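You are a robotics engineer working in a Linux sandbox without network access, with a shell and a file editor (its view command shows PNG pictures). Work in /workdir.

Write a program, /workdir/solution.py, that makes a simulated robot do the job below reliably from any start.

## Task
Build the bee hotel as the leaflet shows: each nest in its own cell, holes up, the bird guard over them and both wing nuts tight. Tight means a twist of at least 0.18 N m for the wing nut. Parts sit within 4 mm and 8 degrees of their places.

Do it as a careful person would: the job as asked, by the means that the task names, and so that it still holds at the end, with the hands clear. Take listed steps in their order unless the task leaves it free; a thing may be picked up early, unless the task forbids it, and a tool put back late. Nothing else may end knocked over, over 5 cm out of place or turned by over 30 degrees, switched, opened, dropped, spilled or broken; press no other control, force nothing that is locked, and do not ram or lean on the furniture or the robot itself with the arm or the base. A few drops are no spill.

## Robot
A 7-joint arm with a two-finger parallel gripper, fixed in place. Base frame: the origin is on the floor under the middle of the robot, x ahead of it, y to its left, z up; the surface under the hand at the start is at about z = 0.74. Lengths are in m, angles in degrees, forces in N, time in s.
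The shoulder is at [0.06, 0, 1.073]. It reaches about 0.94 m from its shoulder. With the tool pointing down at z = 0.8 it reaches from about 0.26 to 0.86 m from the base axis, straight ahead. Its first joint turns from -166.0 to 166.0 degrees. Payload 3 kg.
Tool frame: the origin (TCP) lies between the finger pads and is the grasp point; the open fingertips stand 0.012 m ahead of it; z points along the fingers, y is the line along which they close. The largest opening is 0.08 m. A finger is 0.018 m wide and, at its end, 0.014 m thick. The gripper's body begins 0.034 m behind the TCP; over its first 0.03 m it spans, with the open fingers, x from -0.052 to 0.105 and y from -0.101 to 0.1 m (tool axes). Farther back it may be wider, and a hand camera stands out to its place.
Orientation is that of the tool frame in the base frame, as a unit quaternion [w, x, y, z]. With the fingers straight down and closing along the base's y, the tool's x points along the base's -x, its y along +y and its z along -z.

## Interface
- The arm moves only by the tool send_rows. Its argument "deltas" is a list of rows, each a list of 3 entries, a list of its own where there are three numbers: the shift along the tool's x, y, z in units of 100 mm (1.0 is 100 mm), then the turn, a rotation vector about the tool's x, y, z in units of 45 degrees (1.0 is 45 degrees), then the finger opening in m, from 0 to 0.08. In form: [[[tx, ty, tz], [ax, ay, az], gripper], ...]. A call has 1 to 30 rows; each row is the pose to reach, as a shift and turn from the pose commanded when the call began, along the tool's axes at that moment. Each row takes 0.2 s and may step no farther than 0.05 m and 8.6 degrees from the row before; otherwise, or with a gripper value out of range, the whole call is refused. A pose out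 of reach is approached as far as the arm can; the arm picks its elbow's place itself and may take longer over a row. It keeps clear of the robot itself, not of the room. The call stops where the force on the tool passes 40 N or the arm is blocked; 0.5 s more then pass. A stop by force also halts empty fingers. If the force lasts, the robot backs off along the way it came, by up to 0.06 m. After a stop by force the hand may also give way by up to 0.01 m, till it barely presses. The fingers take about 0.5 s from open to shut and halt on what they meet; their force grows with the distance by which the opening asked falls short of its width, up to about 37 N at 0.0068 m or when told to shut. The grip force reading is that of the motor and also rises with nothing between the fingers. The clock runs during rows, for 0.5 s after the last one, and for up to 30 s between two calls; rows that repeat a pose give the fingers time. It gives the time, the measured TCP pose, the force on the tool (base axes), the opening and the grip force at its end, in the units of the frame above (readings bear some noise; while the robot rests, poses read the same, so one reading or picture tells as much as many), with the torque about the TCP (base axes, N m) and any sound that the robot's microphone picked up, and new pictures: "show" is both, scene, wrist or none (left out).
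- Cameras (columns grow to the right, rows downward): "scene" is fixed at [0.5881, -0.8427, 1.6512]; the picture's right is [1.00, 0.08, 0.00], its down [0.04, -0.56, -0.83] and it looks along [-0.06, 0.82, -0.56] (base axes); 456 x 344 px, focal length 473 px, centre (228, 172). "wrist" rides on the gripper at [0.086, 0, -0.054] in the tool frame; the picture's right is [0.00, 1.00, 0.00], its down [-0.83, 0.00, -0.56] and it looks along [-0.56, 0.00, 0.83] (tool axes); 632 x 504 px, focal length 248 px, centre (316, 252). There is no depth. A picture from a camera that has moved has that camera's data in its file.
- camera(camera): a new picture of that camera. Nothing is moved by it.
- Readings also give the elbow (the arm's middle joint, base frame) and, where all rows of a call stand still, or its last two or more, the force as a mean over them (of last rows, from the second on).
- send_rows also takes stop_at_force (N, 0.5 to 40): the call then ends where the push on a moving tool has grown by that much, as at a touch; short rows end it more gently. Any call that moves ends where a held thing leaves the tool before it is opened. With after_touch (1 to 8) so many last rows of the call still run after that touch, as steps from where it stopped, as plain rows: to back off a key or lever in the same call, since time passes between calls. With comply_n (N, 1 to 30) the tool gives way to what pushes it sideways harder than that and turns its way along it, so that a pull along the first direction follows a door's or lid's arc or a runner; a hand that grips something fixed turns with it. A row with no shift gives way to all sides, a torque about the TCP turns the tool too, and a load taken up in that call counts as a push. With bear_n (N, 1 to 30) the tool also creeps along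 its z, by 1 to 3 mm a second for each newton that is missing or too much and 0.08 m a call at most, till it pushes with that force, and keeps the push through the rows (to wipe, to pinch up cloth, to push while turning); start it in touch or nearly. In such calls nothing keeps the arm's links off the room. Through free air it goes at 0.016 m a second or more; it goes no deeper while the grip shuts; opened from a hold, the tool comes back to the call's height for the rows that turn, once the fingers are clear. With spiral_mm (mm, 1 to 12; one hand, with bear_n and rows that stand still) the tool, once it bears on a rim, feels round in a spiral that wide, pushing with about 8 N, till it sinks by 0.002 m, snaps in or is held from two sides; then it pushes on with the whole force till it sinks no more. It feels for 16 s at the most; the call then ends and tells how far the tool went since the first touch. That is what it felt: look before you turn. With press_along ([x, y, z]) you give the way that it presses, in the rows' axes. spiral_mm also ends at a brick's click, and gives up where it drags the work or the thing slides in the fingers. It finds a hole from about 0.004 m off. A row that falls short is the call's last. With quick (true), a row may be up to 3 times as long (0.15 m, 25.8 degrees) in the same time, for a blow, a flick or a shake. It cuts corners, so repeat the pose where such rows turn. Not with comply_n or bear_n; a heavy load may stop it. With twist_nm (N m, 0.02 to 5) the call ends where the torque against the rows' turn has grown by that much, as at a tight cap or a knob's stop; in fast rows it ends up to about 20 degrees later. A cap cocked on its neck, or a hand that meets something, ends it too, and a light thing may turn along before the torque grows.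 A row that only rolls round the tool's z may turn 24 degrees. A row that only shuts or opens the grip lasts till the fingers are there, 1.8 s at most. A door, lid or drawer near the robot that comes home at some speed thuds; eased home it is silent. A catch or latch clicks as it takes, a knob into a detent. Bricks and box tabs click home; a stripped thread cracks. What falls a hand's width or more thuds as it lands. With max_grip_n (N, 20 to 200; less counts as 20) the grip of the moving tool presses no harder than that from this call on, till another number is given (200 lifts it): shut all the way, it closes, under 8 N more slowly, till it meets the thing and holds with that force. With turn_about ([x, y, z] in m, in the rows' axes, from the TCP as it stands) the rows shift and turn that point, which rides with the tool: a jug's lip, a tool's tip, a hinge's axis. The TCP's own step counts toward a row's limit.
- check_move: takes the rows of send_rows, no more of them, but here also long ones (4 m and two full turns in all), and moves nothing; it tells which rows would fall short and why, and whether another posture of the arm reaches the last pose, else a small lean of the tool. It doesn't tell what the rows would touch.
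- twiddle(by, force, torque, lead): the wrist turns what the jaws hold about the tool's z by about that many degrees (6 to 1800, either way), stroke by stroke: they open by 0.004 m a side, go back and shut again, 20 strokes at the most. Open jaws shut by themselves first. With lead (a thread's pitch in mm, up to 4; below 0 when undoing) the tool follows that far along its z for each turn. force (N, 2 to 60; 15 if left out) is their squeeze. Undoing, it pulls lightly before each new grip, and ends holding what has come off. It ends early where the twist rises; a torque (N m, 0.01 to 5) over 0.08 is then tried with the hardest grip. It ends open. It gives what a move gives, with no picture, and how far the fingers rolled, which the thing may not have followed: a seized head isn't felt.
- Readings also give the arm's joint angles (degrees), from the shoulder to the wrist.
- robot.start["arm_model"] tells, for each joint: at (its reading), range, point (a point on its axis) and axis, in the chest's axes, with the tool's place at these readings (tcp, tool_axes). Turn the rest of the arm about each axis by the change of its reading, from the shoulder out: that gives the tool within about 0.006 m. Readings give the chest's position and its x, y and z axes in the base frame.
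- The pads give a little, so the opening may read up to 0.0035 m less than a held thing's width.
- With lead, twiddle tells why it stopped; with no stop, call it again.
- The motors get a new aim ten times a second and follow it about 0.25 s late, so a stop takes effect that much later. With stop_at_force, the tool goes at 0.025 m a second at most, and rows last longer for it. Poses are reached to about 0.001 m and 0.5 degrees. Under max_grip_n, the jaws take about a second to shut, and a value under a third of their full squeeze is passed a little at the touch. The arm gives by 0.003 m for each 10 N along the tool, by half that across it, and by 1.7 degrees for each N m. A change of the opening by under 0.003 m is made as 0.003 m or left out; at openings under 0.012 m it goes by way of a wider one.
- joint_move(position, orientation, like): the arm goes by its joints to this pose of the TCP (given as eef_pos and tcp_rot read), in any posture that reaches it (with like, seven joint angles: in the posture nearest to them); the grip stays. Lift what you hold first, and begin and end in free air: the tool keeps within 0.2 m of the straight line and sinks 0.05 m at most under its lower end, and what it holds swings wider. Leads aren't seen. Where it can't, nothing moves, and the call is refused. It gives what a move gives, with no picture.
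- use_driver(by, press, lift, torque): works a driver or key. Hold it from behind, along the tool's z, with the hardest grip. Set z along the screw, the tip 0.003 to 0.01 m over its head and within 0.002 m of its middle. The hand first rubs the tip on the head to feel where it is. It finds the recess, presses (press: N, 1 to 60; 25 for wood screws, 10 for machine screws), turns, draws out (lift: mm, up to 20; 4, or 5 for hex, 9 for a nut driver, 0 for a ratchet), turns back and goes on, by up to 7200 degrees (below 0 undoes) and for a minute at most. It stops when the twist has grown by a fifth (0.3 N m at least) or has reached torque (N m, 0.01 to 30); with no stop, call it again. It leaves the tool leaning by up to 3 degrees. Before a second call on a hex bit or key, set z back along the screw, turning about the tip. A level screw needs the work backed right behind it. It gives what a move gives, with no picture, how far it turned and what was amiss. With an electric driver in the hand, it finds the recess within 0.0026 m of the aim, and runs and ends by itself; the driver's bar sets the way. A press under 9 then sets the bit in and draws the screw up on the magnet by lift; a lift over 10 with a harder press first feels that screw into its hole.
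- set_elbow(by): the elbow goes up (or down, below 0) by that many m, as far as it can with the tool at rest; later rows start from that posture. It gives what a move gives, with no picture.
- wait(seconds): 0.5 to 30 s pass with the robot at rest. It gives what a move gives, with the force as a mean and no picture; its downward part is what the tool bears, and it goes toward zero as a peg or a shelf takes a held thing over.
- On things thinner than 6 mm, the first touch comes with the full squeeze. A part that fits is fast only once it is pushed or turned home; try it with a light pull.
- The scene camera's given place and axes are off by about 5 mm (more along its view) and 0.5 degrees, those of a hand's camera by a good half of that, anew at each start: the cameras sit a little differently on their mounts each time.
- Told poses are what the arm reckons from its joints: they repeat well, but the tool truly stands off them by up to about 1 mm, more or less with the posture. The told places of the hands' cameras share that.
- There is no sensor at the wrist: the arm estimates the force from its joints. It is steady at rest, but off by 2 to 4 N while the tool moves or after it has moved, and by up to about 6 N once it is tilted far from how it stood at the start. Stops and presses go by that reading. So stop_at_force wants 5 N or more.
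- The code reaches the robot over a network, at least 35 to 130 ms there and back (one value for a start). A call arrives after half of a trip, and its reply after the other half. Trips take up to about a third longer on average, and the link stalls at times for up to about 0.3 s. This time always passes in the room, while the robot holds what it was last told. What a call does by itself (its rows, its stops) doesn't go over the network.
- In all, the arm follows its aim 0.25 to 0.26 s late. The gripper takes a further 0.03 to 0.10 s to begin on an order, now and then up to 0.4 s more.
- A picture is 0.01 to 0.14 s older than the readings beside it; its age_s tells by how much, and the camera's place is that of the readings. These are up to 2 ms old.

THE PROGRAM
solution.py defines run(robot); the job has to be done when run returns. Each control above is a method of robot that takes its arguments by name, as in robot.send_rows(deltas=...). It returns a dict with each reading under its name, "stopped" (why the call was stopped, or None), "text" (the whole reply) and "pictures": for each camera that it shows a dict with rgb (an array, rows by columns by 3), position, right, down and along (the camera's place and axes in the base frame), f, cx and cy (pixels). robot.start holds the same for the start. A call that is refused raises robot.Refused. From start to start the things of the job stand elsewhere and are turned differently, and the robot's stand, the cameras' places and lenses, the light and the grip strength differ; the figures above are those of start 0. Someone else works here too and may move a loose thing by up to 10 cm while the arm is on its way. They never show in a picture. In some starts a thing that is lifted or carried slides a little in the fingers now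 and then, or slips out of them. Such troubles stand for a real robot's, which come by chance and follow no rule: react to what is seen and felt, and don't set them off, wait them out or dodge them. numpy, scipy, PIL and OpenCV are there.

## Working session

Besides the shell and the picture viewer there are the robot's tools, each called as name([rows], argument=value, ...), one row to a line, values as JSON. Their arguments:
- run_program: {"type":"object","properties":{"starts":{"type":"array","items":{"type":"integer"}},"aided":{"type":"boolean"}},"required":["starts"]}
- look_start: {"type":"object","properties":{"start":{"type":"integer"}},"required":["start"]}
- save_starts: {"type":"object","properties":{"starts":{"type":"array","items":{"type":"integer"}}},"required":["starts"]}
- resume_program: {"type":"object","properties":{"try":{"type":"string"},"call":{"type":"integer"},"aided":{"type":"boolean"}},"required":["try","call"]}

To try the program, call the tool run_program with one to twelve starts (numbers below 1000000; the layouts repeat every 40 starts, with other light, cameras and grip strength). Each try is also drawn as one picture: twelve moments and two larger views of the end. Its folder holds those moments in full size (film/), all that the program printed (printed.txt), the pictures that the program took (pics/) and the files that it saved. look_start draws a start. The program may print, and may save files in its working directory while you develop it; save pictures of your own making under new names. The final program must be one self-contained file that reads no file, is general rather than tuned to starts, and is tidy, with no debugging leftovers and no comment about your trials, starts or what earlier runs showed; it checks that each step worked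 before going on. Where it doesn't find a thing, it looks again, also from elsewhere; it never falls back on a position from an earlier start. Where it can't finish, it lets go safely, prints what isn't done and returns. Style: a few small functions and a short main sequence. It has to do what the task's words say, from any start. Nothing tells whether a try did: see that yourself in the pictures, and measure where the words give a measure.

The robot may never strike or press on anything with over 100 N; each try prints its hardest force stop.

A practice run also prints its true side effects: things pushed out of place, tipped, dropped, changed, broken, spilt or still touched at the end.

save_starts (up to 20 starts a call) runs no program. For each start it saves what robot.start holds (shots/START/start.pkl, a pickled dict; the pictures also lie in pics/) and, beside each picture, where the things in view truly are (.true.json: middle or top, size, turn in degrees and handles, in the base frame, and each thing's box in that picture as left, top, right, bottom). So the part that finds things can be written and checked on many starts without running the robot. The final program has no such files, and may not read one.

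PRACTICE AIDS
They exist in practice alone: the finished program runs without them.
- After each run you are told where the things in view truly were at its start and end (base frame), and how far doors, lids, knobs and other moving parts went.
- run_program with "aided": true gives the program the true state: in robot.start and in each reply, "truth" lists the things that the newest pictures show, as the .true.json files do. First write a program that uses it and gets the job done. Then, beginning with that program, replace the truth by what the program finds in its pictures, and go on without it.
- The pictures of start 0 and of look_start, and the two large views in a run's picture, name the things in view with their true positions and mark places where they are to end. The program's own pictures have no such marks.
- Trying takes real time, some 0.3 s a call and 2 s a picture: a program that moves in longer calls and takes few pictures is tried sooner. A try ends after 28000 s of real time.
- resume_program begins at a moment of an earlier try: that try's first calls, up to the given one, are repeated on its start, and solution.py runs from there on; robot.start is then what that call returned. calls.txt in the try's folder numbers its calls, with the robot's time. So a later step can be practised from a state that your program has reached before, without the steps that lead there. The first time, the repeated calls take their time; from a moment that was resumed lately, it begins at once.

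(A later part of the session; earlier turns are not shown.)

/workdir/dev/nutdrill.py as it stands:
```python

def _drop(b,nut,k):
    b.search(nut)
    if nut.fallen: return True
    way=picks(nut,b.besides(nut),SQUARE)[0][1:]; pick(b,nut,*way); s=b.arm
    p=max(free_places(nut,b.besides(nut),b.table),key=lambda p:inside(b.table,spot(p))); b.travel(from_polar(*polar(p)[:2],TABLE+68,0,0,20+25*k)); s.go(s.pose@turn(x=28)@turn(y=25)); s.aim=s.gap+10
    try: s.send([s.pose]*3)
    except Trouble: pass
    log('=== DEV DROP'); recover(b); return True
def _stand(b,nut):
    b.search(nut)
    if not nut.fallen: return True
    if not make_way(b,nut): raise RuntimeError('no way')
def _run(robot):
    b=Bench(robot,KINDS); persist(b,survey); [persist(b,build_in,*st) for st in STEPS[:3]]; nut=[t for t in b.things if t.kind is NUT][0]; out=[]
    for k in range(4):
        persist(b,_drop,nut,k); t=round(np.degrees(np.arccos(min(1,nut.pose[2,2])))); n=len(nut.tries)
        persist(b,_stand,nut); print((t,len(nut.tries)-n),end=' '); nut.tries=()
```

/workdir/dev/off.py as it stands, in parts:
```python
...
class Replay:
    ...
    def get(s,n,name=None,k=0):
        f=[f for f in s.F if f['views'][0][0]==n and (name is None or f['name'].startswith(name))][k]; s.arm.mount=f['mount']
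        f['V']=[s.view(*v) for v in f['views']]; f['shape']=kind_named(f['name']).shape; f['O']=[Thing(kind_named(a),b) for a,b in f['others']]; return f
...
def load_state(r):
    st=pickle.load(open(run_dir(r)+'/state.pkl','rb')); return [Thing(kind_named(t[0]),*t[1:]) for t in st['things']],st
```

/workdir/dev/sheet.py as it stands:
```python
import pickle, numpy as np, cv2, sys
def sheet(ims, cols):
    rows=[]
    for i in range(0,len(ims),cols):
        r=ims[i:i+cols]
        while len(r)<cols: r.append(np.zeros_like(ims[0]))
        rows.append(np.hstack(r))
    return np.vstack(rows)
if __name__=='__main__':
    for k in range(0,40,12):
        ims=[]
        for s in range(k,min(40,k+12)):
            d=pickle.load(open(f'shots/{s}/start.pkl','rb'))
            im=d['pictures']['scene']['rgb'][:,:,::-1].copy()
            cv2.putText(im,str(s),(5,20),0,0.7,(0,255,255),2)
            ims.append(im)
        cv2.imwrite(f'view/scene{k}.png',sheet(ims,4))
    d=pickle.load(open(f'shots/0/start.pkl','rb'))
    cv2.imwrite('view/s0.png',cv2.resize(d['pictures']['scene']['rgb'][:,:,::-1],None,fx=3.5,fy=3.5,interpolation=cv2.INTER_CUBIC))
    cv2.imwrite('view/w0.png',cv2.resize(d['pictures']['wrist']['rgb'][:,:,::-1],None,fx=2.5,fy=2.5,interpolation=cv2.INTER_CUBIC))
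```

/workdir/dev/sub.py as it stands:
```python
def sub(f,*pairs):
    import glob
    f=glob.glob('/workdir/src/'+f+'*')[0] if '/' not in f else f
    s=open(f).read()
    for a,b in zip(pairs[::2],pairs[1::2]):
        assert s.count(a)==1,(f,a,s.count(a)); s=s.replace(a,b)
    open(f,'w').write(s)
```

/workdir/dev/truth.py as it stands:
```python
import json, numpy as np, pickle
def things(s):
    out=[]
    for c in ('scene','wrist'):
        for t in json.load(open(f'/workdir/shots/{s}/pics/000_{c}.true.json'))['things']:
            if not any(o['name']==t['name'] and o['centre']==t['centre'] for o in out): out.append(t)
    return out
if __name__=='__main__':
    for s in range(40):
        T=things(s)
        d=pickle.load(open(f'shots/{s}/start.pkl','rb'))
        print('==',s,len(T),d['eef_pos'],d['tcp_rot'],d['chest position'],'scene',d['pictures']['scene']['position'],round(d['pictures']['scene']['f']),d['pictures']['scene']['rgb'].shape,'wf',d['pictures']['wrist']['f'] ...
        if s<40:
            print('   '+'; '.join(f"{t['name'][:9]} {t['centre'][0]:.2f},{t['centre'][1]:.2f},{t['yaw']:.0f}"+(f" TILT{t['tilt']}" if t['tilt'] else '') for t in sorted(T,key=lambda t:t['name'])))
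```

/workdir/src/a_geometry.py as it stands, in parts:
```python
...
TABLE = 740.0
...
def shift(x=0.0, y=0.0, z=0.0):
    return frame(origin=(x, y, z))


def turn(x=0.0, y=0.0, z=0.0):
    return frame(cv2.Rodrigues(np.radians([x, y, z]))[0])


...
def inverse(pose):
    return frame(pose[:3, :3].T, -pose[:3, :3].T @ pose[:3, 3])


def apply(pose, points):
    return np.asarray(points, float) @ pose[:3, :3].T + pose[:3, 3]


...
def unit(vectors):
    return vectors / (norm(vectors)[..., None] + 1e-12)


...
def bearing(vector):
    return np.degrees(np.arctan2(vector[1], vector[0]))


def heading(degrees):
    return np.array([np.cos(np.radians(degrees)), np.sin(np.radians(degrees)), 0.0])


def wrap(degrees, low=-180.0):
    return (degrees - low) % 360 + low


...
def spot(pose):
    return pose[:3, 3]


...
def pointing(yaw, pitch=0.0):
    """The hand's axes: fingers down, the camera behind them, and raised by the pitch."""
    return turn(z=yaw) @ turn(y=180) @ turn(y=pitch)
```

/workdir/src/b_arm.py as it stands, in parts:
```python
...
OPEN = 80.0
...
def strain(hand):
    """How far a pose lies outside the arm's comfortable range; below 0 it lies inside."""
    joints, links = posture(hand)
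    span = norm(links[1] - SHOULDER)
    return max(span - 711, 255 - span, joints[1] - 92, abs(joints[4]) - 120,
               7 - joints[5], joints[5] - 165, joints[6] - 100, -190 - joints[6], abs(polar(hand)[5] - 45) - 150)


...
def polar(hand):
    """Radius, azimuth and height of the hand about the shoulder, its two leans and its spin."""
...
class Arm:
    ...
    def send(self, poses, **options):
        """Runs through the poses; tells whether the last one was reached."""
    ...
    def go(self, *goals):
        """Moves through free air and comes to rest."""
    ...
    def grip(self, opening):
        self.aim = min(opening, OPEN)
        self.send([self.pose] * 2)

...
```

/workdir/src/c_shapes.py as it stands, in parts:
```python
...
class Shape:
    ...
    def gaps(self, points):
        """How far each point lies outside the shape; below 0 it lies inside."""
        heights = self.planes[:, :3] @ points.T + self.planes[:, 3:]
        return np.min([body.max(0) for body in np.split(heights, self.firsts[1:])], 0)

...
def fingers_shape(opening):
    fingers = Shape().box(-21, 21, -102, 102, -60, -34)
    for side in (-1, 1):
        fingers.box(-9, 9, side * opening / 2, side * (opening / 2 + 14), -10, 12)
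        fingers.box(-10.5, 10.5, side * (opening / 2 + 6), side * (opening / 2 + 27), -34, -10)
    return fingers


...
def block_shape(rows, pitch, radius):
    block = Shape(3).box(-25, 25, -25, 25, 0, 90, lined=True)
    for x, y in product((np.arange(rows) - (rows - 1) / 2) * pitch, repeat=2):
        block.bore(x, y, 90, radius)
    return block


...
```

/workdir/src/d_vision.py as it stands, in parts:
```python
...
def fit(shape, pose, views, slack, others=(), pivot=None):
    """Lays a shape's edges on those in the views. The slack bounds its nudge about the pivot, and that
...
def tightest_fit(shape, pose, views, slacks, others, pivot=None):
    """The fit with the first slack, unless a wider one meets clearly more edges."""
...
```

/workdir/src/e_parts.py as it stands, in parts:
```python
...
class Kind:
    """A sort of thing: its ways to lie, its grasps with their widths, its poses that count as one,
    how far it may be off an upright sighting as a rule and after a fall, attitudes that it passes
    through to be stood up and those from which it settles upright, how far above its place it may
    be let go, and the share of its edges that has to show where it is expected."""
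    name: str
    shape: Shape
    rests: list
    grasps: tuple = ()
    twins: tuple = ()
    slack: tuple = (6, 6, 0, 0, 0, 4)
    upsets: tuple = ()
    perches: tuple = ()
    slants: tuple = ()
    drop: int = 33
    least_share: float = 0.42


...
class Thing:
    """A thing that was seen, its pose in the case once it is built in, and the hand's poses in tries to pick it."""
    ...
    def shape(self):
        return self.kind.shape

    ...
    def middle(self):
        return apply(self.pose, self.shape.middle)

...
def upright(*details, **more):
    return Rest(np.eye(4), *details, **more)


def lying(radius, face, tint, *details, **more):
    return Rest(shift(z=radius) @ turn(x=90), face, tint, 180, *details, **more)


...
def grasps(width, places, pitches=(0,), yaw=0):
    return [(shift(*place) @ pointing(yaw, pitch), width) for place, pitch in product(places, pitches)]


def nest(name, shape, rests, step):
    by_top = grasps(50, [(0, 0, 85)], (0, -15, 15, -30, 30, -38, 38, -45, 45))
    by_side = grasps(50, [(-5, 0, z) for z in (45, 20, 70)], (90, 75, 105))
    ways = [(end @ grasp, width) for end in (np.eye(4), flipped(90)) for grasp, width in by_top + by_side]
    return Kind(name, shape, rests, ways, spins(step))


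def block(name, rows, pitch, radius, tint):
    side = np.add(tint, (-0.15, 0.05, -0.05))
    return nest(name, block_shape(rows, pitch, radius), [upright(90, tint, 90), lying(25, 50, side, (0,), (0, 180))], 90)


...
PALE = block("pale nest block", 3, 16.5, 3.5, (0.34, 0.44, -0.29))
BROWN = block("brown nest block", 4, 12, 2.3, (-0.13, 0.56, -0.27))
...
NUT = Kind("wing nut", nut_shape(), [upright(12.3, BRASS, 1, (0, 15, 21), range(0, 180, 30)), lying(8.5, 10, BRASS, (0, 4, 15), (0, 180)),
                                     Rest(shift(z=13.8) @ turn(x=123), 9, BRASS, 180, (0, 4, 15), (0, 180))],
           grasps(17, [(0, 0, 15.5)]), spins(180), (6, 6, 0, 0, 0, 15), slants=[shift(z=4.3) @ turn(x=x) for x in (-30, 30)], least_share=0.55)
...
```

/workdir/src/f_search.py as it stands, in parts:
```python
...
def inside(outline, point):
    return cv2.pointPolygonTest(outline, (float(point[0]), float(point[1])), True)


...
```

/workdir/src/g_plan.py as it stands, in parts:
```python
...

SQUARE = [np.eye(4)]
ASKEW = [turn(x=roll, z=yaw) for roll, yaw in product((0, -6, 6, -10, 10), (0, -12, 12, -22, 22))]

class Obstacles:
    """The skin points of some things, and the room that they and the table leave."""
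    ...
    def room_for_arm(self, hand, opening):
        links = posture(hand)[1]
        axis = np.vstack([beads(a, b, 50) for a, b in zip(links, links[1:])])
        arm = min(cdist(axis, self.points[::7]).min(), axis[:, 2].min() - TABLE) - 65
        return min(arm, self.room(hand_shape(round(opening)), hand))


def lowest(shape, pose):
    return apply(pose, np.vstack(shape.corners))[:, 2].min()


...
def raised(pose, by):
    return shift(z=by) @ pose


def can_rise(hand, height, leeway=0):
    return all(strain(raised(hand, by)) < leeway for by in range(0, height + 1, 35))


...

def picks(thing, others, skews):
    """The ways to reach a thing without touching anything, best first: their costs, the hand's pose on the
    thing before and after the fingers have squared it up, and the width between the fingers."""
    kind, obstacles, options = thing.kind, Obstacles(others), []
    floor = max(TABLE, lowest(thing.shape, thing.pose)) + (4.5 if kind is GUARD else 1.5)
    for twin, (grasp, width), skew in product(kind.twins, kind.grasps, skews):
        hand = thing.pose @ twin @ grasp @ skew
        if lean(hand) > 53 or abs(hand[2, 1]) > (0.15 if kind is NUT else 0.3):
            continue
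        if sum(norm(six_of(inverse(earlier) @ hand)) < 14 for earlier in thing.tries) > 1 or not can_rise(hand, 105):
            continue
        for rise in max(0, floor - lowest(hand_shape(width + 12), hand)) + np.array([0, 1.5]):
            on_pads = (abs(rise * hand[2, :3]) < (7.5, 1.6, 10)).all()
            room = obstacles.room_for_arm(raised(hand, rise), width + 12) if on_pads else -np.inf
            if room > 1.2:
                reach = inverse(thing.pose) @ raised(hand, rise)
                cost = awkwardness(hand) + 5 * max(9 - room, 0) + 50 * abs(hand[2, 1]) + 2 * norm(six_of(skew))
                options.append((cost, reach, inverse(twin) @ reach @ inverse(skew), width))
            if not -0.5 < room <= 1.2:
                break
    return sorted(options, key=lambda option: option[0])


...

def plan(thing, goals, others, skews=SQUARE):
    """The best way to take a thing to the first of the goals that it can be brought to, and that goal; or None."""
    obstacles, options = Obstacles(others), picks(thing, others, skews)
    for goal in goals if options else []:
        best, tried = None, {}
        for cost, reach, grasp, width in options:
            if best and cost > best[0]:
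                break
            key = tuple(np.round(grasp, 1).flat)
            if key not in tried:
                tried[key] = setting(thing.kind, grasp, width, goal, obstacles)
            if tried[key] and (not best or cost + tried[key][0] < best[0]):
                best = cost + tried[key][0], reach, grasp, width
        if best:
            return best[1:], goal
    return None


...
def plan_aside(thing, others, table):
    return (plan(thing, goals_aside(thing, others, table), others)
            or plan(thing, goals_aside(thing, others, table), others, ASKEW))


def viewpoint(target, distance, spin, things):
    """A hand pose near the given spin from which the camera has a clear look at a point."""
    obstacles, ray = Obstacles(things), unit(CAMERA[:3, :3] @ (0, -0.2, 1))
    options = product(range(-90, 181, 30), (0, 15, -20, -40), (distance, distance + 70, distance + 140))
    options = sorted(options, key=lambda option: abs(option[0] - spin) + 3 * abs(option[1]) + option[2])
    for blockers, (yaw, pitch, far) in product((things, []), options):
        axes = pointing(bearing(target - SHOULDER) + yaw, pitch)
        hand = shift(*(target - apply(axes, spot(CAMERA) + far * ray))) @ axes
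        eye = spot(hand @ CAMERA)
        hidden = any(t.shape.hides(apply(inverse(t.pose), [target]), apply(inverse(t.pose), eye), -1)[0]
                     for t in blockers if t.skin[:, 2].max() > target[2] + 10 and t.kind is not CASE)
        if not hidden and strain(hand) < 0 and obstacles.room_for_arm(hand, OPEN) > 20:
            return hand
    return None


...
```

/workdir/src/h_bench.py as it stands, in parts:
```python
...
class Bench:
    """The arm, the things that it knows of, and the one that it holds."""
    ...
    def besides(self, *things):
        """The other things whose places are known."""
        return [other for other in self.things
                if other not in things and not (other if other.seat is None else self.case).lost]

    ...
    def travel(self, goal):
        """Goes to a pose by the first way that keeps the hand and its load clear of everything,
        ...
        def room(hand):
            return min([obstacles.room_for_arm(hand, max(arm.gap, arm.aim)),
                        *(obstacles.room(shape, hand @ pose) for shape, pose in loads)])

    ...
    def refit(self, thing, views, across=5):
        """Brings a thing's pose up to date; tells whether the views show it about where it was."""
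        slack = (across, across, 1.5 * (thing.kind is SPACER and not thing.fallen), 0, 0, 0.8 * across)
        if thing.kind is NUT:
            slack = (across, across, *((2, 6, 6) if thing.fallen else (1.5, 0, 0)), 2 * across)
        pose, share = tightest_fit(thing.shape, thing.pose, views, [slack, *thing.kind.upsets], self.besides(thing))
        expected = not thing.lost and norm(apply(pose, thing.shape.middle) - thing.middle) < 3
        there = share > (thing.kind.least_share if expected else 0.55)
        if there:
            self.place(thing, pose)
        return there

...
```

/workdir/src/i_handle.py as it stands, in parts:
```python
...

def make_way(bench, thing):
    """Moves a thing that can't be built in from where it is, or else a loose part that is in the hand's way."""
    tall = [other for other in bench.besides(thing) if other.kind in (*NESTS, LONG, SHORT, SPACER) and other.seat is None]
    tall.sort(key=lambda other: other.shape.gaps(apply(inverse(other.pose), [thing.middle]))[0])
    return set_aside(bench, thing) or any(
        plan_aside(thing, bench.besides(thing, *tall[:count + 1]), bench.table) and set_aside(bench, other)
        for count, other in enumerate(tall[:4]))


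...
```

View /workdir/view/a.png

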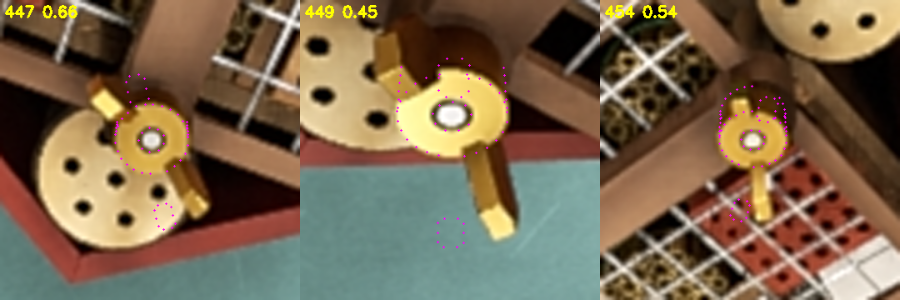

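```bash
cd /workdir && python - <<'EOF'
import sys; sys.path.insert(0,'dev')
from sub import sub
sub('h_','''        if thing.kind is NUT:
            slack = (across, across, *((2, 6, 6) if thing.fallen else (1.5, 0, 0)), 2 * across)
        pose, share = tightest_fit(thing.shape, thing.pose, views, [slack, *thing.kind.upsets], self.besides(thing))
''','''        if thing.kind is NUT:
            slack = (across, across, *((2, 6, 6) if thing.fallen else (2, 0, 0)), 2 * across)
        pose, share = tightest_fit(thing.shape, thing.pose, views, [slack, *thing.kind.upsets], self.besides(thing))
        for yaw in range(-80, 81, 20) if thing.kind is NUT and not thing.fallen and share < 0.75 else ():
            turned, merit = fit(thing.shape, thing.pose @ turn(z=yaw), views, slack, self.besides(thing))
            if merit > share + 0.04:
                pose, share = turned, merit
''')
sub('e_','''    return nest(name, block_shape(rows, pitch, radius), [upright(90, tint, 90), lying(25, 50, side, (0,), (0, 180))], 90)
''','''    kind = nest(name, block_shape(rows, pitch, radius), [upright(90, tint, 90), lying(25, 50, side, (0,), (0, 180))], 90)
    kind.spare_grasps = grasps(50, [(-14, 0, 85)], (45, 52)) + grasps(50, [(-21, 0, z) for z in (45, 20, 70)], (90, 70, 110))
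    return kind
''','''    drop: int = 33
''','''    spare_grasps: tuple = ()
    drop: int = 33
''','''    through to be stood up and those from which it settles upright, how far above its place it may
    be let go, and the share of its edges that has to show where it is expected.''',
'''    through to be stood up and those from which it settles upright, grasps for want of better ones,
    how far above its place it may be let go, and the share of its edges that has to show where it is expected.''',
'(0, -15, 15, -30, 30, -38, 38, -45, 45))','(0, -15, 15, -30, 30, -38, 38, -45, 45))')
sub('g_','''SQUARE = [np.eye(4)]
ASKEW''','ASKEW','def picks(thing, others, skews):','def picks(thing, others, daring=False):',
'''and the width between the fingers."""''','''and the width between the fingers.
    Daring ways may come askew, take a spare grasp and stretch the arm."""''',
'''    for twin, (grasp, width), skew in product(kind.twins, kind.grasps, skews):
''','''    ways, skews = ([*kind.grasps, *kind.spare_grasps], ASKEW) if daring else (kind.grasps, [np.eye(4)])
    for twin, (grasp, width), skew in product(kind.twins, ways, skews):
''','not can_rise(hand, 105):','not can_rise(hand, 105, 4 * daring):',
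'def plan(thing, goals, others, skews=SQUARE):','def plan(thing, goals, others, daring=False):','picks(thing, others, skews)\n','picks(thing, others, daring)\n','others, ASKEW))','others, daring=True))',
'''def viewpoint(''','''def plan_push(thing, others, table):
    """The hand's pose behind a fallen thing and the shift that takes the thing to where it can be picked; or None."""
    obstacles, fixed = Obstacles(others), [other for other in others if other.seat is not None or not other.kind.grasps]
    along = min((thing.pose[:3, axis] for axis in (2, 0)), key=lambda axis: round(abs(axis[2])))
    needed = min(obstacles.room(thing.shape, raised(thing.pose, 4)), 3) - 2
    height = max(thing.middle[2] - 4, lowest(thing.shape, thing.pose) + 1.5, TABLE + 1.5)
    for length, way in product((50, 90, 130, 170), bearing(along) + np.array([0, 180, 90, 270])):
        push, steps = length * heading(way), [shift(*(by * heading(way))) for by in range(0, length + 1, 10)]
        if inside(table, thing.middle + push) < 40 or not picks(Thing(thing.kind, shift(*push) @ thing.pose), fixed):
            continue
        if any(obstacles.room(thing.shape, raised(step @ thing.pose, 4)) < needed for step in steps):
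            continue
        for pitch, yaw in product((0, -25, 25), (0, 90, 180, 270)):
            hand = shift(*thing.middle[:2]) @ pointing(way + yaw, pitch)
            hand = raised(hand, height - lowest(fingers_shape(0), hand))
            while Obstacles([thing]).room(fingers_shape(0), raised(hand, 1)) < 2 or thing.shape.gaps(apply(inverse(thing.pose) @ hand, [(0, 0, 10)])) < 9:
                hand = shift(*(-2 * heading(way))) @ hand
            hand = shift(*(-4 * heading(way))) @ hand
            if all(can_rise(step @ hand, 105) and obstacles.room_for_arm(raised(step @ hand, 1), 0) > 2 for step in steps):
                return raised(hand, 1), push
    return None


def viewpoint(''')
sub('i_','''def make_way(bench, thing):
    """Moves a thing that can't be built in from where it is, or else a loose part that is in the hand's way."""
''','''def push_free(bench, thing):
    """Pushes a fallen thing along with shut fingers; tells whether there is a way to."""
    arm, way = bench.arm, thing.fallen and plan_push(thing, bench.besides(thing), bench.table)
    if way:
        hand, push = way
        arm.grip(0)
        bench.travel(hand)
        arm.send([shift(*(share * push)) @ hand for share in np.linspace(0, 1, 20)], stop_at_force=12)
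        arm.go(shift(*(-4 * unit(push))) @ arm.pose, raised(arm.pose, 100))
        thing.pose, thing.lost, arm.aim = shift(*push) @ thing.pose, True, OPEN
    return bool(way)


def make_way(bench, thing):
    """Moves a thing that can't be built in from where it is, or else a loose part that is in the hand's way."""
''','''        for count, other in enumerate(tall[:4]))
''','''        for count, other in enumerate(tall[:4])) or push_free(bench, thing)
''')
EOF
sed -i 's/SQUARE/False/' dev/nutdrill.py
python - <<'EOF'
import sys; sys.path.insert(0,'/workdir/dev')
from off import *
for r,k in (('043_start49',PALE),('043_start50',BROWN)):
    th,st=load_state(r); t=[t for t in th if t.kind is k][0]; O=[o for o in th if o is not t]
    t0=time.time(); P=picks(t,O,True); print(r,len(P),[(round(p[0]),polar(t.pose@p[1]).round(),spot(p[2]).round(),round(strain(t.pose@p[1]))) for p in P[:2]],time.time()-t0)
    t0=time.time(); w=plan_aside(t,O,st['table']); print('aside',bool(w),time.time()-t0)
    if t.fallen: t0=time.time(); w=plan_push(t,O,st['table']); print('push',w and (spot(w[0])-t.middle,polar(w[0]),w[1]),time.time()-t0)
R=Replay('043_start65')
for n in (447,449,454):
    f=R.get(n,'wing'); b=Bench.__new__(Bench); t=Thing(NUT,f['before']); b.case=None; b.besides=lambda *a:f['O']; b.riders=lambda t:[]
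    print(b.refit(t,f['V']),wrap(bearing(t.pose[:3,0])-bearing(f['before'][:3,0])),fit(t.shape,t.pose,f['V'],(1,1,1,0,0,1),f['O'])[1])
EOF
```

```text
043_start49 0 [] 1.2118196487426758
aside False 1.248767375946045
push (array([ 29.82, -72.08,   9.  ]), array([408.31,  47.75, 774.  ,  -0.  ,  -0.  , -25.28]), array([-19.11,  46.2 ,   0.  ])) 0.2115178108215332
043_start50 0 [] 0.27306509017944336
aside False 0.2788412570953369
True 28.610434945556165 0.8524590163934426
True 28.551372987618066 0.75
True 28.613869361458626 0.7293577981651376
```

```bash
cd /workdir; wc -l src/*.py; cat src/a_geometry.py src/b_arm.py src/c_shapes.py
```

```text
  100 src/a_geometry.py
  137 src/b_arm.py
  222 src/c_shapes.py
  150 src/d_vision.py
  136 src/e_parts.py
  166 src/f_search.py
  203 src/g_plan.py
  157 src/h_bench.py
  295 src/i_handle.py
   29 src/j_main.py
 1595 total
"""Builds the bee hotel of the leaflet with a wrist camera and edge models of its parts.

Lengths are in mm and angles in degrees; poses are 4 x 4 matrices.
"""
from contextlib import suppress
from dataclasses import dataclass
from functools import cached_property, lru_cache
from itertools import product

import cv2
import numpy as np
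from scipy.spatial.distance import cdist
from scipy.spatial.transform import Rotation

TABLE = 740.0
UP = np.array([0.0, 0.0, 1.0])


# ---------------------------------------------------------------- geometry

def frame(axes=np.eye(3), origin=(0, 0, 0)):
    pose = np.eye(4)
    pose[:3, :3], pose[:3, 3] = axes, origin
    return pose


def shift(x=0.0, y=0.0, z=0.0):
    return frame(origin=(x, y, z))


def turn(x=0.0, y=0.0, z=0.0):
    return frame(cv2.Rodrigues(np.radians([x, y, z]))[0])


def nudge(six):
    return shift(*six[:3]) @ turn(*six[3:])


def inverse(pose):
    return frame(pose[:3, :3].T, -pose[:3, :3].T @ pose[:3, 3])


def apply(pose, points):
    return np.asarray(points, float) @ pose[:3, :3].T + pose[:3, 3]


def six_of(pose):
    return np.r_[pose[:3, 3], Rotation.from_matrix(pose[:3, :3]).as_rotvec(degrees=True)]


def norm(vectors):
    return np.linalg.norm(vectors, axis=-1)


def unit(vectors):
    return vectors / (norm(vectors)[..., None] + 1e-12)


def cross(a, b):
    return np.array([a[1] * b[2] - a[2] * b[1], a[2] * b[0] - a[0] * b[2], a[0] * b[1] - a[1] * b[0]])


def bearing(vector):
    return np.degrees(np.arctan2(vector[1], vector[0]))


def heading(degrees):
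    return np.array([np.cos(np.radians(degrees)), np.sin(np.radians(degrees)), 0.0])


def wrap(degrees, low=-180.0):
    return (degrees - low) % 360 + low


def angle_between(a, b):
    return np.degrees(np.arccos(min(1.0, max(-1.0, a @ b))))


def angle_about(axis, start, end):
    return np.degrees(np.arctan2(cross(start, end) @ axis, start @ end))


def spot(pose):
    return pose[:3, 3]


def apart(a, b):
    """The level distance between two poses."""
    return norm(a[:2, 3] - b[:2, 3])


def standing(x, y, z, yaw):
    return shift(x, y, z) @ turn(z=yaw)


def pointing(yaw, pitch=0.0):
    """The hand's axes: fingers down, the camera behind them, and raised by the pitch."""
    return turn(z=yaw) @ turn(y=180) @ turn(y=pitch)


# ---------------------------------------------------------------- the arm

SHOULDER = np.array([60.0, 0.0, 1073.0])
UPPER_ARM, FOREARM = 326.6, 392.8
CAMERA = frame([[0, -0.8266, -0.5629], [1, 0, 0], [0, -0.5629, 0.8266]], (86, 0, -54))
OPEN = 80.0


class Trouble(Exception):
    """A step did not go as planned."""


def posture(hand):
    """The joint angles for a pose of the hand, and the places of knuckle, wrist and elbow."""
    fingers = hand[:3, 2]
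    knuckle = spot(hand) - 207 * fingers - SHOULDER
    fore = unit(knuckle * [1, 1, 0])
    for _ in range(6):
        across = unit(fore - (fore @ fingers) * fingers)
        wrist = knuckle - 88 * across
        out, rise = unit(wrist * [1, 1, 0]), np.arcsin(wrist[2] / norm(wrist))
        span = np.clip(norm(wrist), 150, UPPER_ARM + FOREARM - 0.5)
        upper = rise + np.arccos((UPPER_ARM**2 + span**2 - FOREARM**2) / (2 * UPPER_ARM * span))
        lower = rise - np.arccos((FOREARM**2 + span**2 - UPPER_ARM**2) / (2 * FOREARM * span)) - 0.211
        fore = out * np.cos(lower) + [0, 0, np.sin(lower)]
    joints = [bearing(out), 75.4 - np.degrees(upper), 0.0, np.degrees(upper - lower) + 14.6,
              angle_about(fore, cross(UP, out), unit(cross(fore, fingers))),
              angle_between(fore, fingers), wrap(angle_about(fingers, -across, hand[:3, 0]), -225)]
    elbow = UPPER_ARM * (out * np.cos(upper) + UP * np.sin(upper))
    return np.array(joints), np.array([knuckle, wrist, elbow]) + SHOULDER


def strain(hand):
    """How far a pose lies outside the arm's comfortable range; below 0 it lies inside."""
    joints, links = posture(hand)
    span = norm(links[1] - SHOULDER)
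    return max(span - 711, 255 - span, joints[1] - 92, abs(joints[4]) - 120,
               7 - joints[5], joints[5] - 165, joints[6] - 100, -190 - joints[6], abs(polar(hand)[5] - 45) - 150)


def lean(hand):
    return angle_between(hand[:3, 2], -UP)


def polar(hand):
    """Radius, azimuth and height of the hand about the shoulder, its two leans and its spin."""
    reach = spot(hand) - SHOULDER
    local = turn(z=-bearing(reach)) @ hand
    leans = unit(cross(local[:3, 2], UP)) * lean(hand)
    spin = wrap(bearing(-(turn(*-leans) @ local)[:3, 0]), -135)
    return np.array([norm(reach[:2]), bearing(reach), hand[2, 3], *leans[:2], spin])


def from_polar(radius, azimuth, height, lean_x, lean_y, spin):
    return standing(*SHOULDER[:2], height, azimuth) @ shift(radius) @ turn(lean_x, lean_y) @ pointing(spin)


def route(start, goal, stride=40.0):
    """Poses that swing round the shoulder to the goal and keep the wrist within its range."""
    a, b = polar(start), polar(goal)
    change = b - a
    way = norm([change[0], np.radians(change[1]) * max(a[0], b[0]), change[2]])
    swing = abs(change[1] + change[5]) + norm(change[3:5]) + abs(change[1]) * max(norm(a[3:5]), norm(b[3:5])) / 57
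    count = int(max(way / stride, swing / 8, -change[2] / 14)) + 1
    return [from_polar(*(a + change * (k + 1) / count)) for k in range(count)]


def camera_pose(picture):
    axes = Rotation.from_matrix(np.c_[picture["right"], picture["down"], picture["along"]])
    return frame(axes.as_matrix(), 1000 * np.asarray(picture["position"]))


class Arm:
    """Sends rows and keeps track of the hand's pose, its opening and its camera's mount."""

    def __init__(self, robot):
        self.robot, self.mount, self.aim = robot, CAMERA, OPEN
        self.note(robot.start)
        told = camera_pose(robot.start["pictures"]["wrist"]) @ inverse(CAMERA)
        self.bias = shift(*(spot(self.pose) - spot(told)))

    def note(self, reply, goal=None):
        axes = Rotation.from_quat(np.roll(reply["tcp_rot"], -1)).as_matrix()
        self.reply, self.gap = reply, 1000 * reply["opening"]
        arrived = goal is not None and not reply["stopped"] and "out of reach" not in reply["text"]
        self.pose = goal if arrived else frame(axes, 1000 * np.asarray(reply["eef_pos"]))
        return arrived

    def send(self, poses, **options):
        """Runs through the poses; tells whether the last one was reached."""
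        for first in range(0, len(poses), 22):
            batch = poses[first:first + 22]
            steps = [six_of(inverse(self.pose) @ pose) for pose in batch]
            rows = [[list(step[:3] / 100), list(step[3:] / 45), self.aim / 1000] for step in steps]
            if not self.note(self.robot.send_rows(deltas=rows, **options), batch[-1]):
                if "left the tool" in self.reply["text"]:
                    raise Trouble("a part slipped out of the fingers")
                return False
        return True

    def go(self, *goals):
        """Moves through free air and comes to rest."""
        poses = [self.pose]
        for goal in goals:
            if abs(goal - poses[-1]).max() > 1e-3:
                poses += route(poses[-1], goal) + [goal]
        if not self.send(poses[1:] + poses[-1:]):
            raise Trouble(f"the arm did not arrive ({self.reply['stopped'] or 'out of reach'})")

    def unwind(self, goal):
        """Goes to a pose by the joints, into the posture that the routes are planned for."""
        quaternion = np.roll(Rotation.from_matrix(goal[:3, :3]).as_quat(), 1)
        self.note(self.robot.joint_move(position=list(spot(goal) / 1000), orientation=list(quaternion), like=list(posture(goal)[0])))

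    def feel(self, goal, force=8.0, stride=5.0):
        """Moves slowly; tells whether the goal was reached without a touch."""
        return self.send(route(self.pose, goal, stride), stop_at_force=force)

    def roll(self, degrees, sink=0.0, stride=12.0, **options):
        """Turns about the fingers' axis; tells whether the whole turn was made."""
        shares = np.linspace(0, 1, 2 + int(abs(degrees) / stride))
        return self.send([self.pose @ nudge(share * np.array([0, 0, sink, 0, 0, degrees])) for share in (*shares[1:], 1)], **options)

    def twist_at_rest(self):
        self.note(self.robot.wait(seconds=0.6), self.pose)
        return self.reply["wrist_torque"][2]

    def grip(self, opening):
        self.aim = min(opening, OPEN)
        self.send([self.pose] * 2)

    def look(self):
        picture = self.robot.camera(camera="wrist")["pictures"]["wrist"]
        self.pose = self.bias @ camera_pose(picture) @ inverse(CAMERA)
        return View(picture, self)


# ---------------------------------------------------------------- shapes

def circle(x, y, radius, count=16):
    return np.array([[x, y] + radius * heading(a)[:2] for a in np.arange(count) * 360 / count])


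def rectangle(x0, x1, y0, y1):
    return np.array([(x0, y0), (x1, y0), (x1, y1), (x0, y1)], float)


def beads(a, b, step, least=2):
    count = max(least, int(norm(np.subtract(b, a)) / step))
    return np.add(a, np.outer((np.arange(count) + 0.5) / count, np.subtract(b, a)))


class Shape:
    """A thing in its own frame: convex bodies, points on its skin, its edges, and the
    edges of its flanks, which show only from about its y axis."""

    def __init__(self, step=5.0, least=2):
        self.step, self.least, self.firsts, self.corners, self.rods, self.bores = step, least, [], [], [], []
        self.planes, self.edges, self.skin = np.zeros((0, 4)), np.zeros((0, 6)), np.zeros((0, 3))
        self.flanks, self.opaque = self.edges, slice(None)

    def stroke(self, a, b):
        points = beads(a, b, self.step, self.least)
        return np.c_[points, np.tile(unit(np.subtract(b, a)), (len(points), 1))]

    def line(self, *corners):
        self.edges = np.vstack([self.edges, *(self.stroke(a, b) for a, b in zip(corners, corners[1:]))])

    def loop(self, outline, z):
        self.line(*[(x, y, z) for x, y in [*outline, outline[0]]])

    def ring(self, x, y, z, radius):
        out = circle(0, 0, 1, max(8, int(6.3 * radius / self.step)))
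        rim = np.c_[[x, y] + radius * out, np.full(len(out), z), -out[:, 1], out[:, 0], np.zeros(len(out))]
        self.edges = np.vstack([self.edges, rim])

    def bore(self, x, y, z, radius):
        self.bores.append((x, y, z, radius))
        self.ring(x, y, z, radius)

    def prism(self, outline, low, high, lined=False):
        outline = np.array(outline, float)
        sides = np.roll(outline, -1, 0) - outline
        normals = unit(sides[:, ::-1] * [1, -1])
        normals *= np.sign(normals[0] @ (outline[0] - outline.mean(0)))
        walls = np.c_[normals, np.zeros(len(sides)), -(normals * outline).sum(1)]
        self.firsts.append(len(self.planes))
        self.corners.append(np.array([(x, y, z) for x, y in outline for z in (low, high)]))
        self.planes = np.vstack([self.planes, walls, (0, 0, 1, -high), (0, 0, -1, low)])
        rim = np.vstack([outline, *(beads(a, a + side, 5, 0) for a, side in zip(outline, sides))])
        layers = [np.c_[rim, np.full(len(rim), z)] for z in np.linspace(high, low, 2 + int((high - low) / 12))]
        grid = np.mgrid[rim[:, 0].min():rim[:, 0].max():8, rim[:, 1].min():rim[:, 1].max():8].reshape(2, -1).T
        lid = grid[(grid @ normals.T + walls[:, 3]).max(1) < -2]
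        self.skin = np.vstack([self.skin, *layers, np.c_[lid, np.full(len(lid), high)]])
        if lined:
            self.loop(outline, low)
            self.loop(outline, high)
            for x, y in outline if high - low > 10 else []:
                self.line((x, y, low), (x, y, high))
        return self

    def box(self, x0, x1, y0, y1, low, high, lined=False):
        return self.prism(rectangle(x0, x1, y0, y1), low, high, lined)

    def rod(self, x, y, radius, low, high):
        self.rods.append((x, y, radius, low, high))
        return self.prism(circle(x, y, radius), low, high)

    def turned(self, pose):
        self.planes, self.skin = self.planes @ inverse(pose), apply(pose, self.skin)
        self.edges = np.hstack([apply(pose, self.edges[:, :3]), apply(pose, self.edges[:, 3:])])
        self.corners = [apply(pose, corners) for corners in self.corners]
        return self

    @cached_property
    def middle(self):
        return (self.skin.min(0) + self.skin.max(0)) / 2

    def gaps(self, points):
        """How far each point lies outside the shape; below 0 it lies inside."""
        heights = self.planes[:, :3] @ points.T + self.planes[:, 3:]
        return np.min([body.max(0) for body in np.split(heights, self.firsts[1:])], 0)

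    def hides(self, points, eye, margin):
        """Which points are out of the eye's sight behind the shape, swollen by the margin."""
        heights = self.planes[:, :3] @ points.T + self.planes[:, 3:] - margin
        slopes = self.planes[:, :3] @ (eye - points).T + 1e-9
        enter = np.maximum.reduceat(np.where(slopes < 0, -heights / slopes, 0), self.firsts)
        leave = np.minimum.reduceat(np.where(slopes > 0, -heights / slopes, 1), self.firsts)
        return (np.maximum(enter, 0) < np.minimum(leave, 1))[self.opaque].any(0)

    def contour(self, eye):
        """Points and directions of the edges that face the eye."""
        edges = [self.edges, self.flanks] if abs(unit(eye)[1]) > 0.6 else [self.edges]
        for x, y, radius, low, high in self.rods:
            sight = eye[:2] - (x, y)
            for side in (-1, 1) if norm(sight) > radius else ():
                graze = bearing(sight) + side * np.degrees(np.arccos(radius / norm(sight)))
                foot = (x, y, 0) + radius * heading(graze)
                edges.append(self.stroke(foot + low * UP, foot + high * UP))
        edges = np.vstack(edges)
        return edges[~self.hides(edges[:, :3], eye, -0.15)]


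def fingers_shape(opening):
    fingers = Shape().box(-21, 21, -102, 102, -60, -34)
    for side in (-1, 1):
        fingers.box(-9, 9, side * opening / 2, side * (opening / 2 + 14), -10, 12)
        fingers.box(-10.5, 10.5, side * (opening / 2 + 6), side * (opening / 2 + 27), -34, -10)
    return fingers


@lru_cache(None)
def hand_shape(opening):
    hand = fingers_shape(opening).box(-32, 32, -102, 102, -110, -60).box(-50, 50, -50, 50, -270, -105)
    return hand.box(-53, 0, -17, 17, -82, -43).box(0, 75, -7, 7, -100, -62).box(70, 108, -13, 13, -85, -46)


def case_shape():
    case = Shape().box(-96, 96, -67, 59, 0, 12)
    case.line((-96, 57, 82), (-96, -67, 82), (96, -67, 82), (96, 57, 82))
    case.line((-96, 45, 0), (-96, -67, 0), (96, -67, 0), (96, 45, 0))
    case.line((-84, 67, 82), (84, 67, 82))
    for s in (-1, 1):
        case.box(s * 89, s * 96, -67, 59, 0, 82).box(-89, 89, s * 60, s * 67, 0, 82).rod(0, s * 61, 2.8, 82, 147)
        case.ring(0, s * 61, 149, 2.1)
        case.line((s * 96, -67, 0), (s * 96, -67, 82))
        case.prism([(0, 137.8), (s * 110, 60.9), (s * 110, 49.3), (0, 125.8)], 0, 94)
        case.line((0, 137.8, 94), (s * 110, 60.9, 94), (s * 110, 49.3, 94), (0, 125.8, 94))
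        case.line((0, 137.8, 0), (s * 110, 60.9, 0), (s * 110, 60.9, 94))
        case.box(-25.7, 25.7, s * 55, s * 60, 12, 82).line((-24, s * 55, 82), (24, s * 55, 82))
        for t in (-1, 1):
            case.box(s * 84, s * 89, t * 3.3, t * 60, 12, 82).box(s * 32.3, s * 84, t * 55, t * 60, 12, 82)
            case.line((s * 84, t * 5, 82), (s * 84, t * 55, 82), (s * 34, t * 55, 82))
    return case


def divider_shape(length, slots, low, high):
    divider = Shape(5, 6).box(-length / 2, length / 2, -3, 3, *((0, low) if low else (high, 70)))
    ends = [-length / 2, *(slot + side * 3.4 for slot in slots for side in (-1, 1)), length / 2]
    for x0, x1 in zip(ends[::2], ends[1::2]):
        divider.box(x0, x1, -3, 3, low, high)
        divider.loop(rectangle(x0 + 2 * (x0 > ends[0]), x1 - 2 * (x1 < ends[-1]), -3, 3), 70 if low else 0)
    divider.loop(rectangle(ends[0], ends[-1], -3, 3), 0 if low else 70)
    for x, y in product(ends, (-3, 3)):
        divider.line(*[(x, y, z) for z in ((0, 70) if abs(x) == length / 2 else (low, high))])
    return divider


def block_shape(rows, pitch, radius):
    block = Shape(3).box(-25, 25, -25, 25, 0, 90, lined=True)
    for x, y in product((np.arange(rows) - (rows - 1) / 2) * pitch, repeat=2):
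        block.bore(x, y, 90, radius)
    return block


def round_shape(radius, height, rings, bores=(), step=3):
    shape = Shape(step).rod(0, 0, radius, 0, height)
    for z, r in rings:
        shape.ring(0, 0, z, r)
    for x, y, r in bores:
        shape.bore(x, y, height, r)
    return shape


def log_shape():
    log = round_shape(25, 90, [(0, 25), (90, 23.3)], [(0, 0, 2.6)])
    log.bores += [(x, y, 90, 2.6) for x, y in circle(0, 0, 13.5, 6)]
    return log


def spacer_shape():
    spacer = Shape(1.5).rod(0, 0, 6.5, 1.3, 36.7)
    for z, sunk in ((0, 1.3), (38, 36.7)):
        spacer.ring(0, 0, z, 6.5)
        spacer.ring(0, 0, z, 4.45)
        spacer.bore(0, 0, sunk, 3.25)
    return spacer


def guard_shape():
    guard = Shape(4).box(-9, 9, -61, 61, 0, 15.7)
    for s in (-1, 1):
        guard.box(s * 88, s * 96, -67, 67, 0, 4.5).box(-96, 96, s * 59, s * 67, 0, 4.5).rod(0, s * 61, 11, 4.5, 15.7)
        guard.ring(0, s * 61, 15.7, 11)
        guard.bore(0, s * 61, 15.7, 3.3)
        guard.line((s * 9, -54, 15.7), (s * 9, 54, 15.7))
        for x, y in ((96, 67), (88, 59)):
            guard.line((s * 12, -y, 4.5), (s * x, -y, 4.5), (s * x, y, 4.5), (s * 12, y, 4.5))
    guard.opaque = slice(len(guard.firsts))
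    return guard.box(-88, 88, -59, 59, 2, 3.5)


def nut_shape():
    wing = np.array([(7, 3), (15, 5.5), (19.8, 16), (18, 22), (11.7, 21.5), (6.7, 12.5)])
    nut = Shape(2).prism(wing, -1.8, 1.8, lined=True).prism(wing * (-1, 1), -1.8, 1.8, lined=True).turned(turn(x=90))
    nut.flanks, nut.edges = nut.edges, nut.edges[:0]
    nut.rod(0, 0, 8.5, 0, 12.3).bore(0, 0, 12.3, 3)
    for s, z in ((-1, 0), (1, 12.3)):
        nut.ring(0, 0, z, 8.5)
        nut.loop(rectangle(s * 12, s * 18.5, -2, 2), 22)
    return nut


def board_shape():
    board = Shape(6).box(-100, 160, -146, 23, 0, 15, lined=True)
    for x, y, half in ((0, 0, 83), (-28, -62, 54), (-28, -120, 54)):
        for side in (-1, 1):
            board.box(x - half, x + half, y + side * 3.3, y + side * 10, 15, 27.5)
            board.line((x - half, y + side * 10, 27.5), (x + half, y + side * 10, 27.5))
    return board.box(68, 72, -64, -60, 15, 27).box(68, 72, -122, -118, 15, 27)


def leaflet_shape():
    leaflet = Shape(12).box(-214, 214, 0, 306, -4, 0)
    leaflet.loop(rectangle(-214, 214, 0, 306), 0)
    return leaflet.turned(turn(x=60)).box(-214, 214, 7, 50, 0, 10).box(-190, 190, 80, 190, 20, 120)
```

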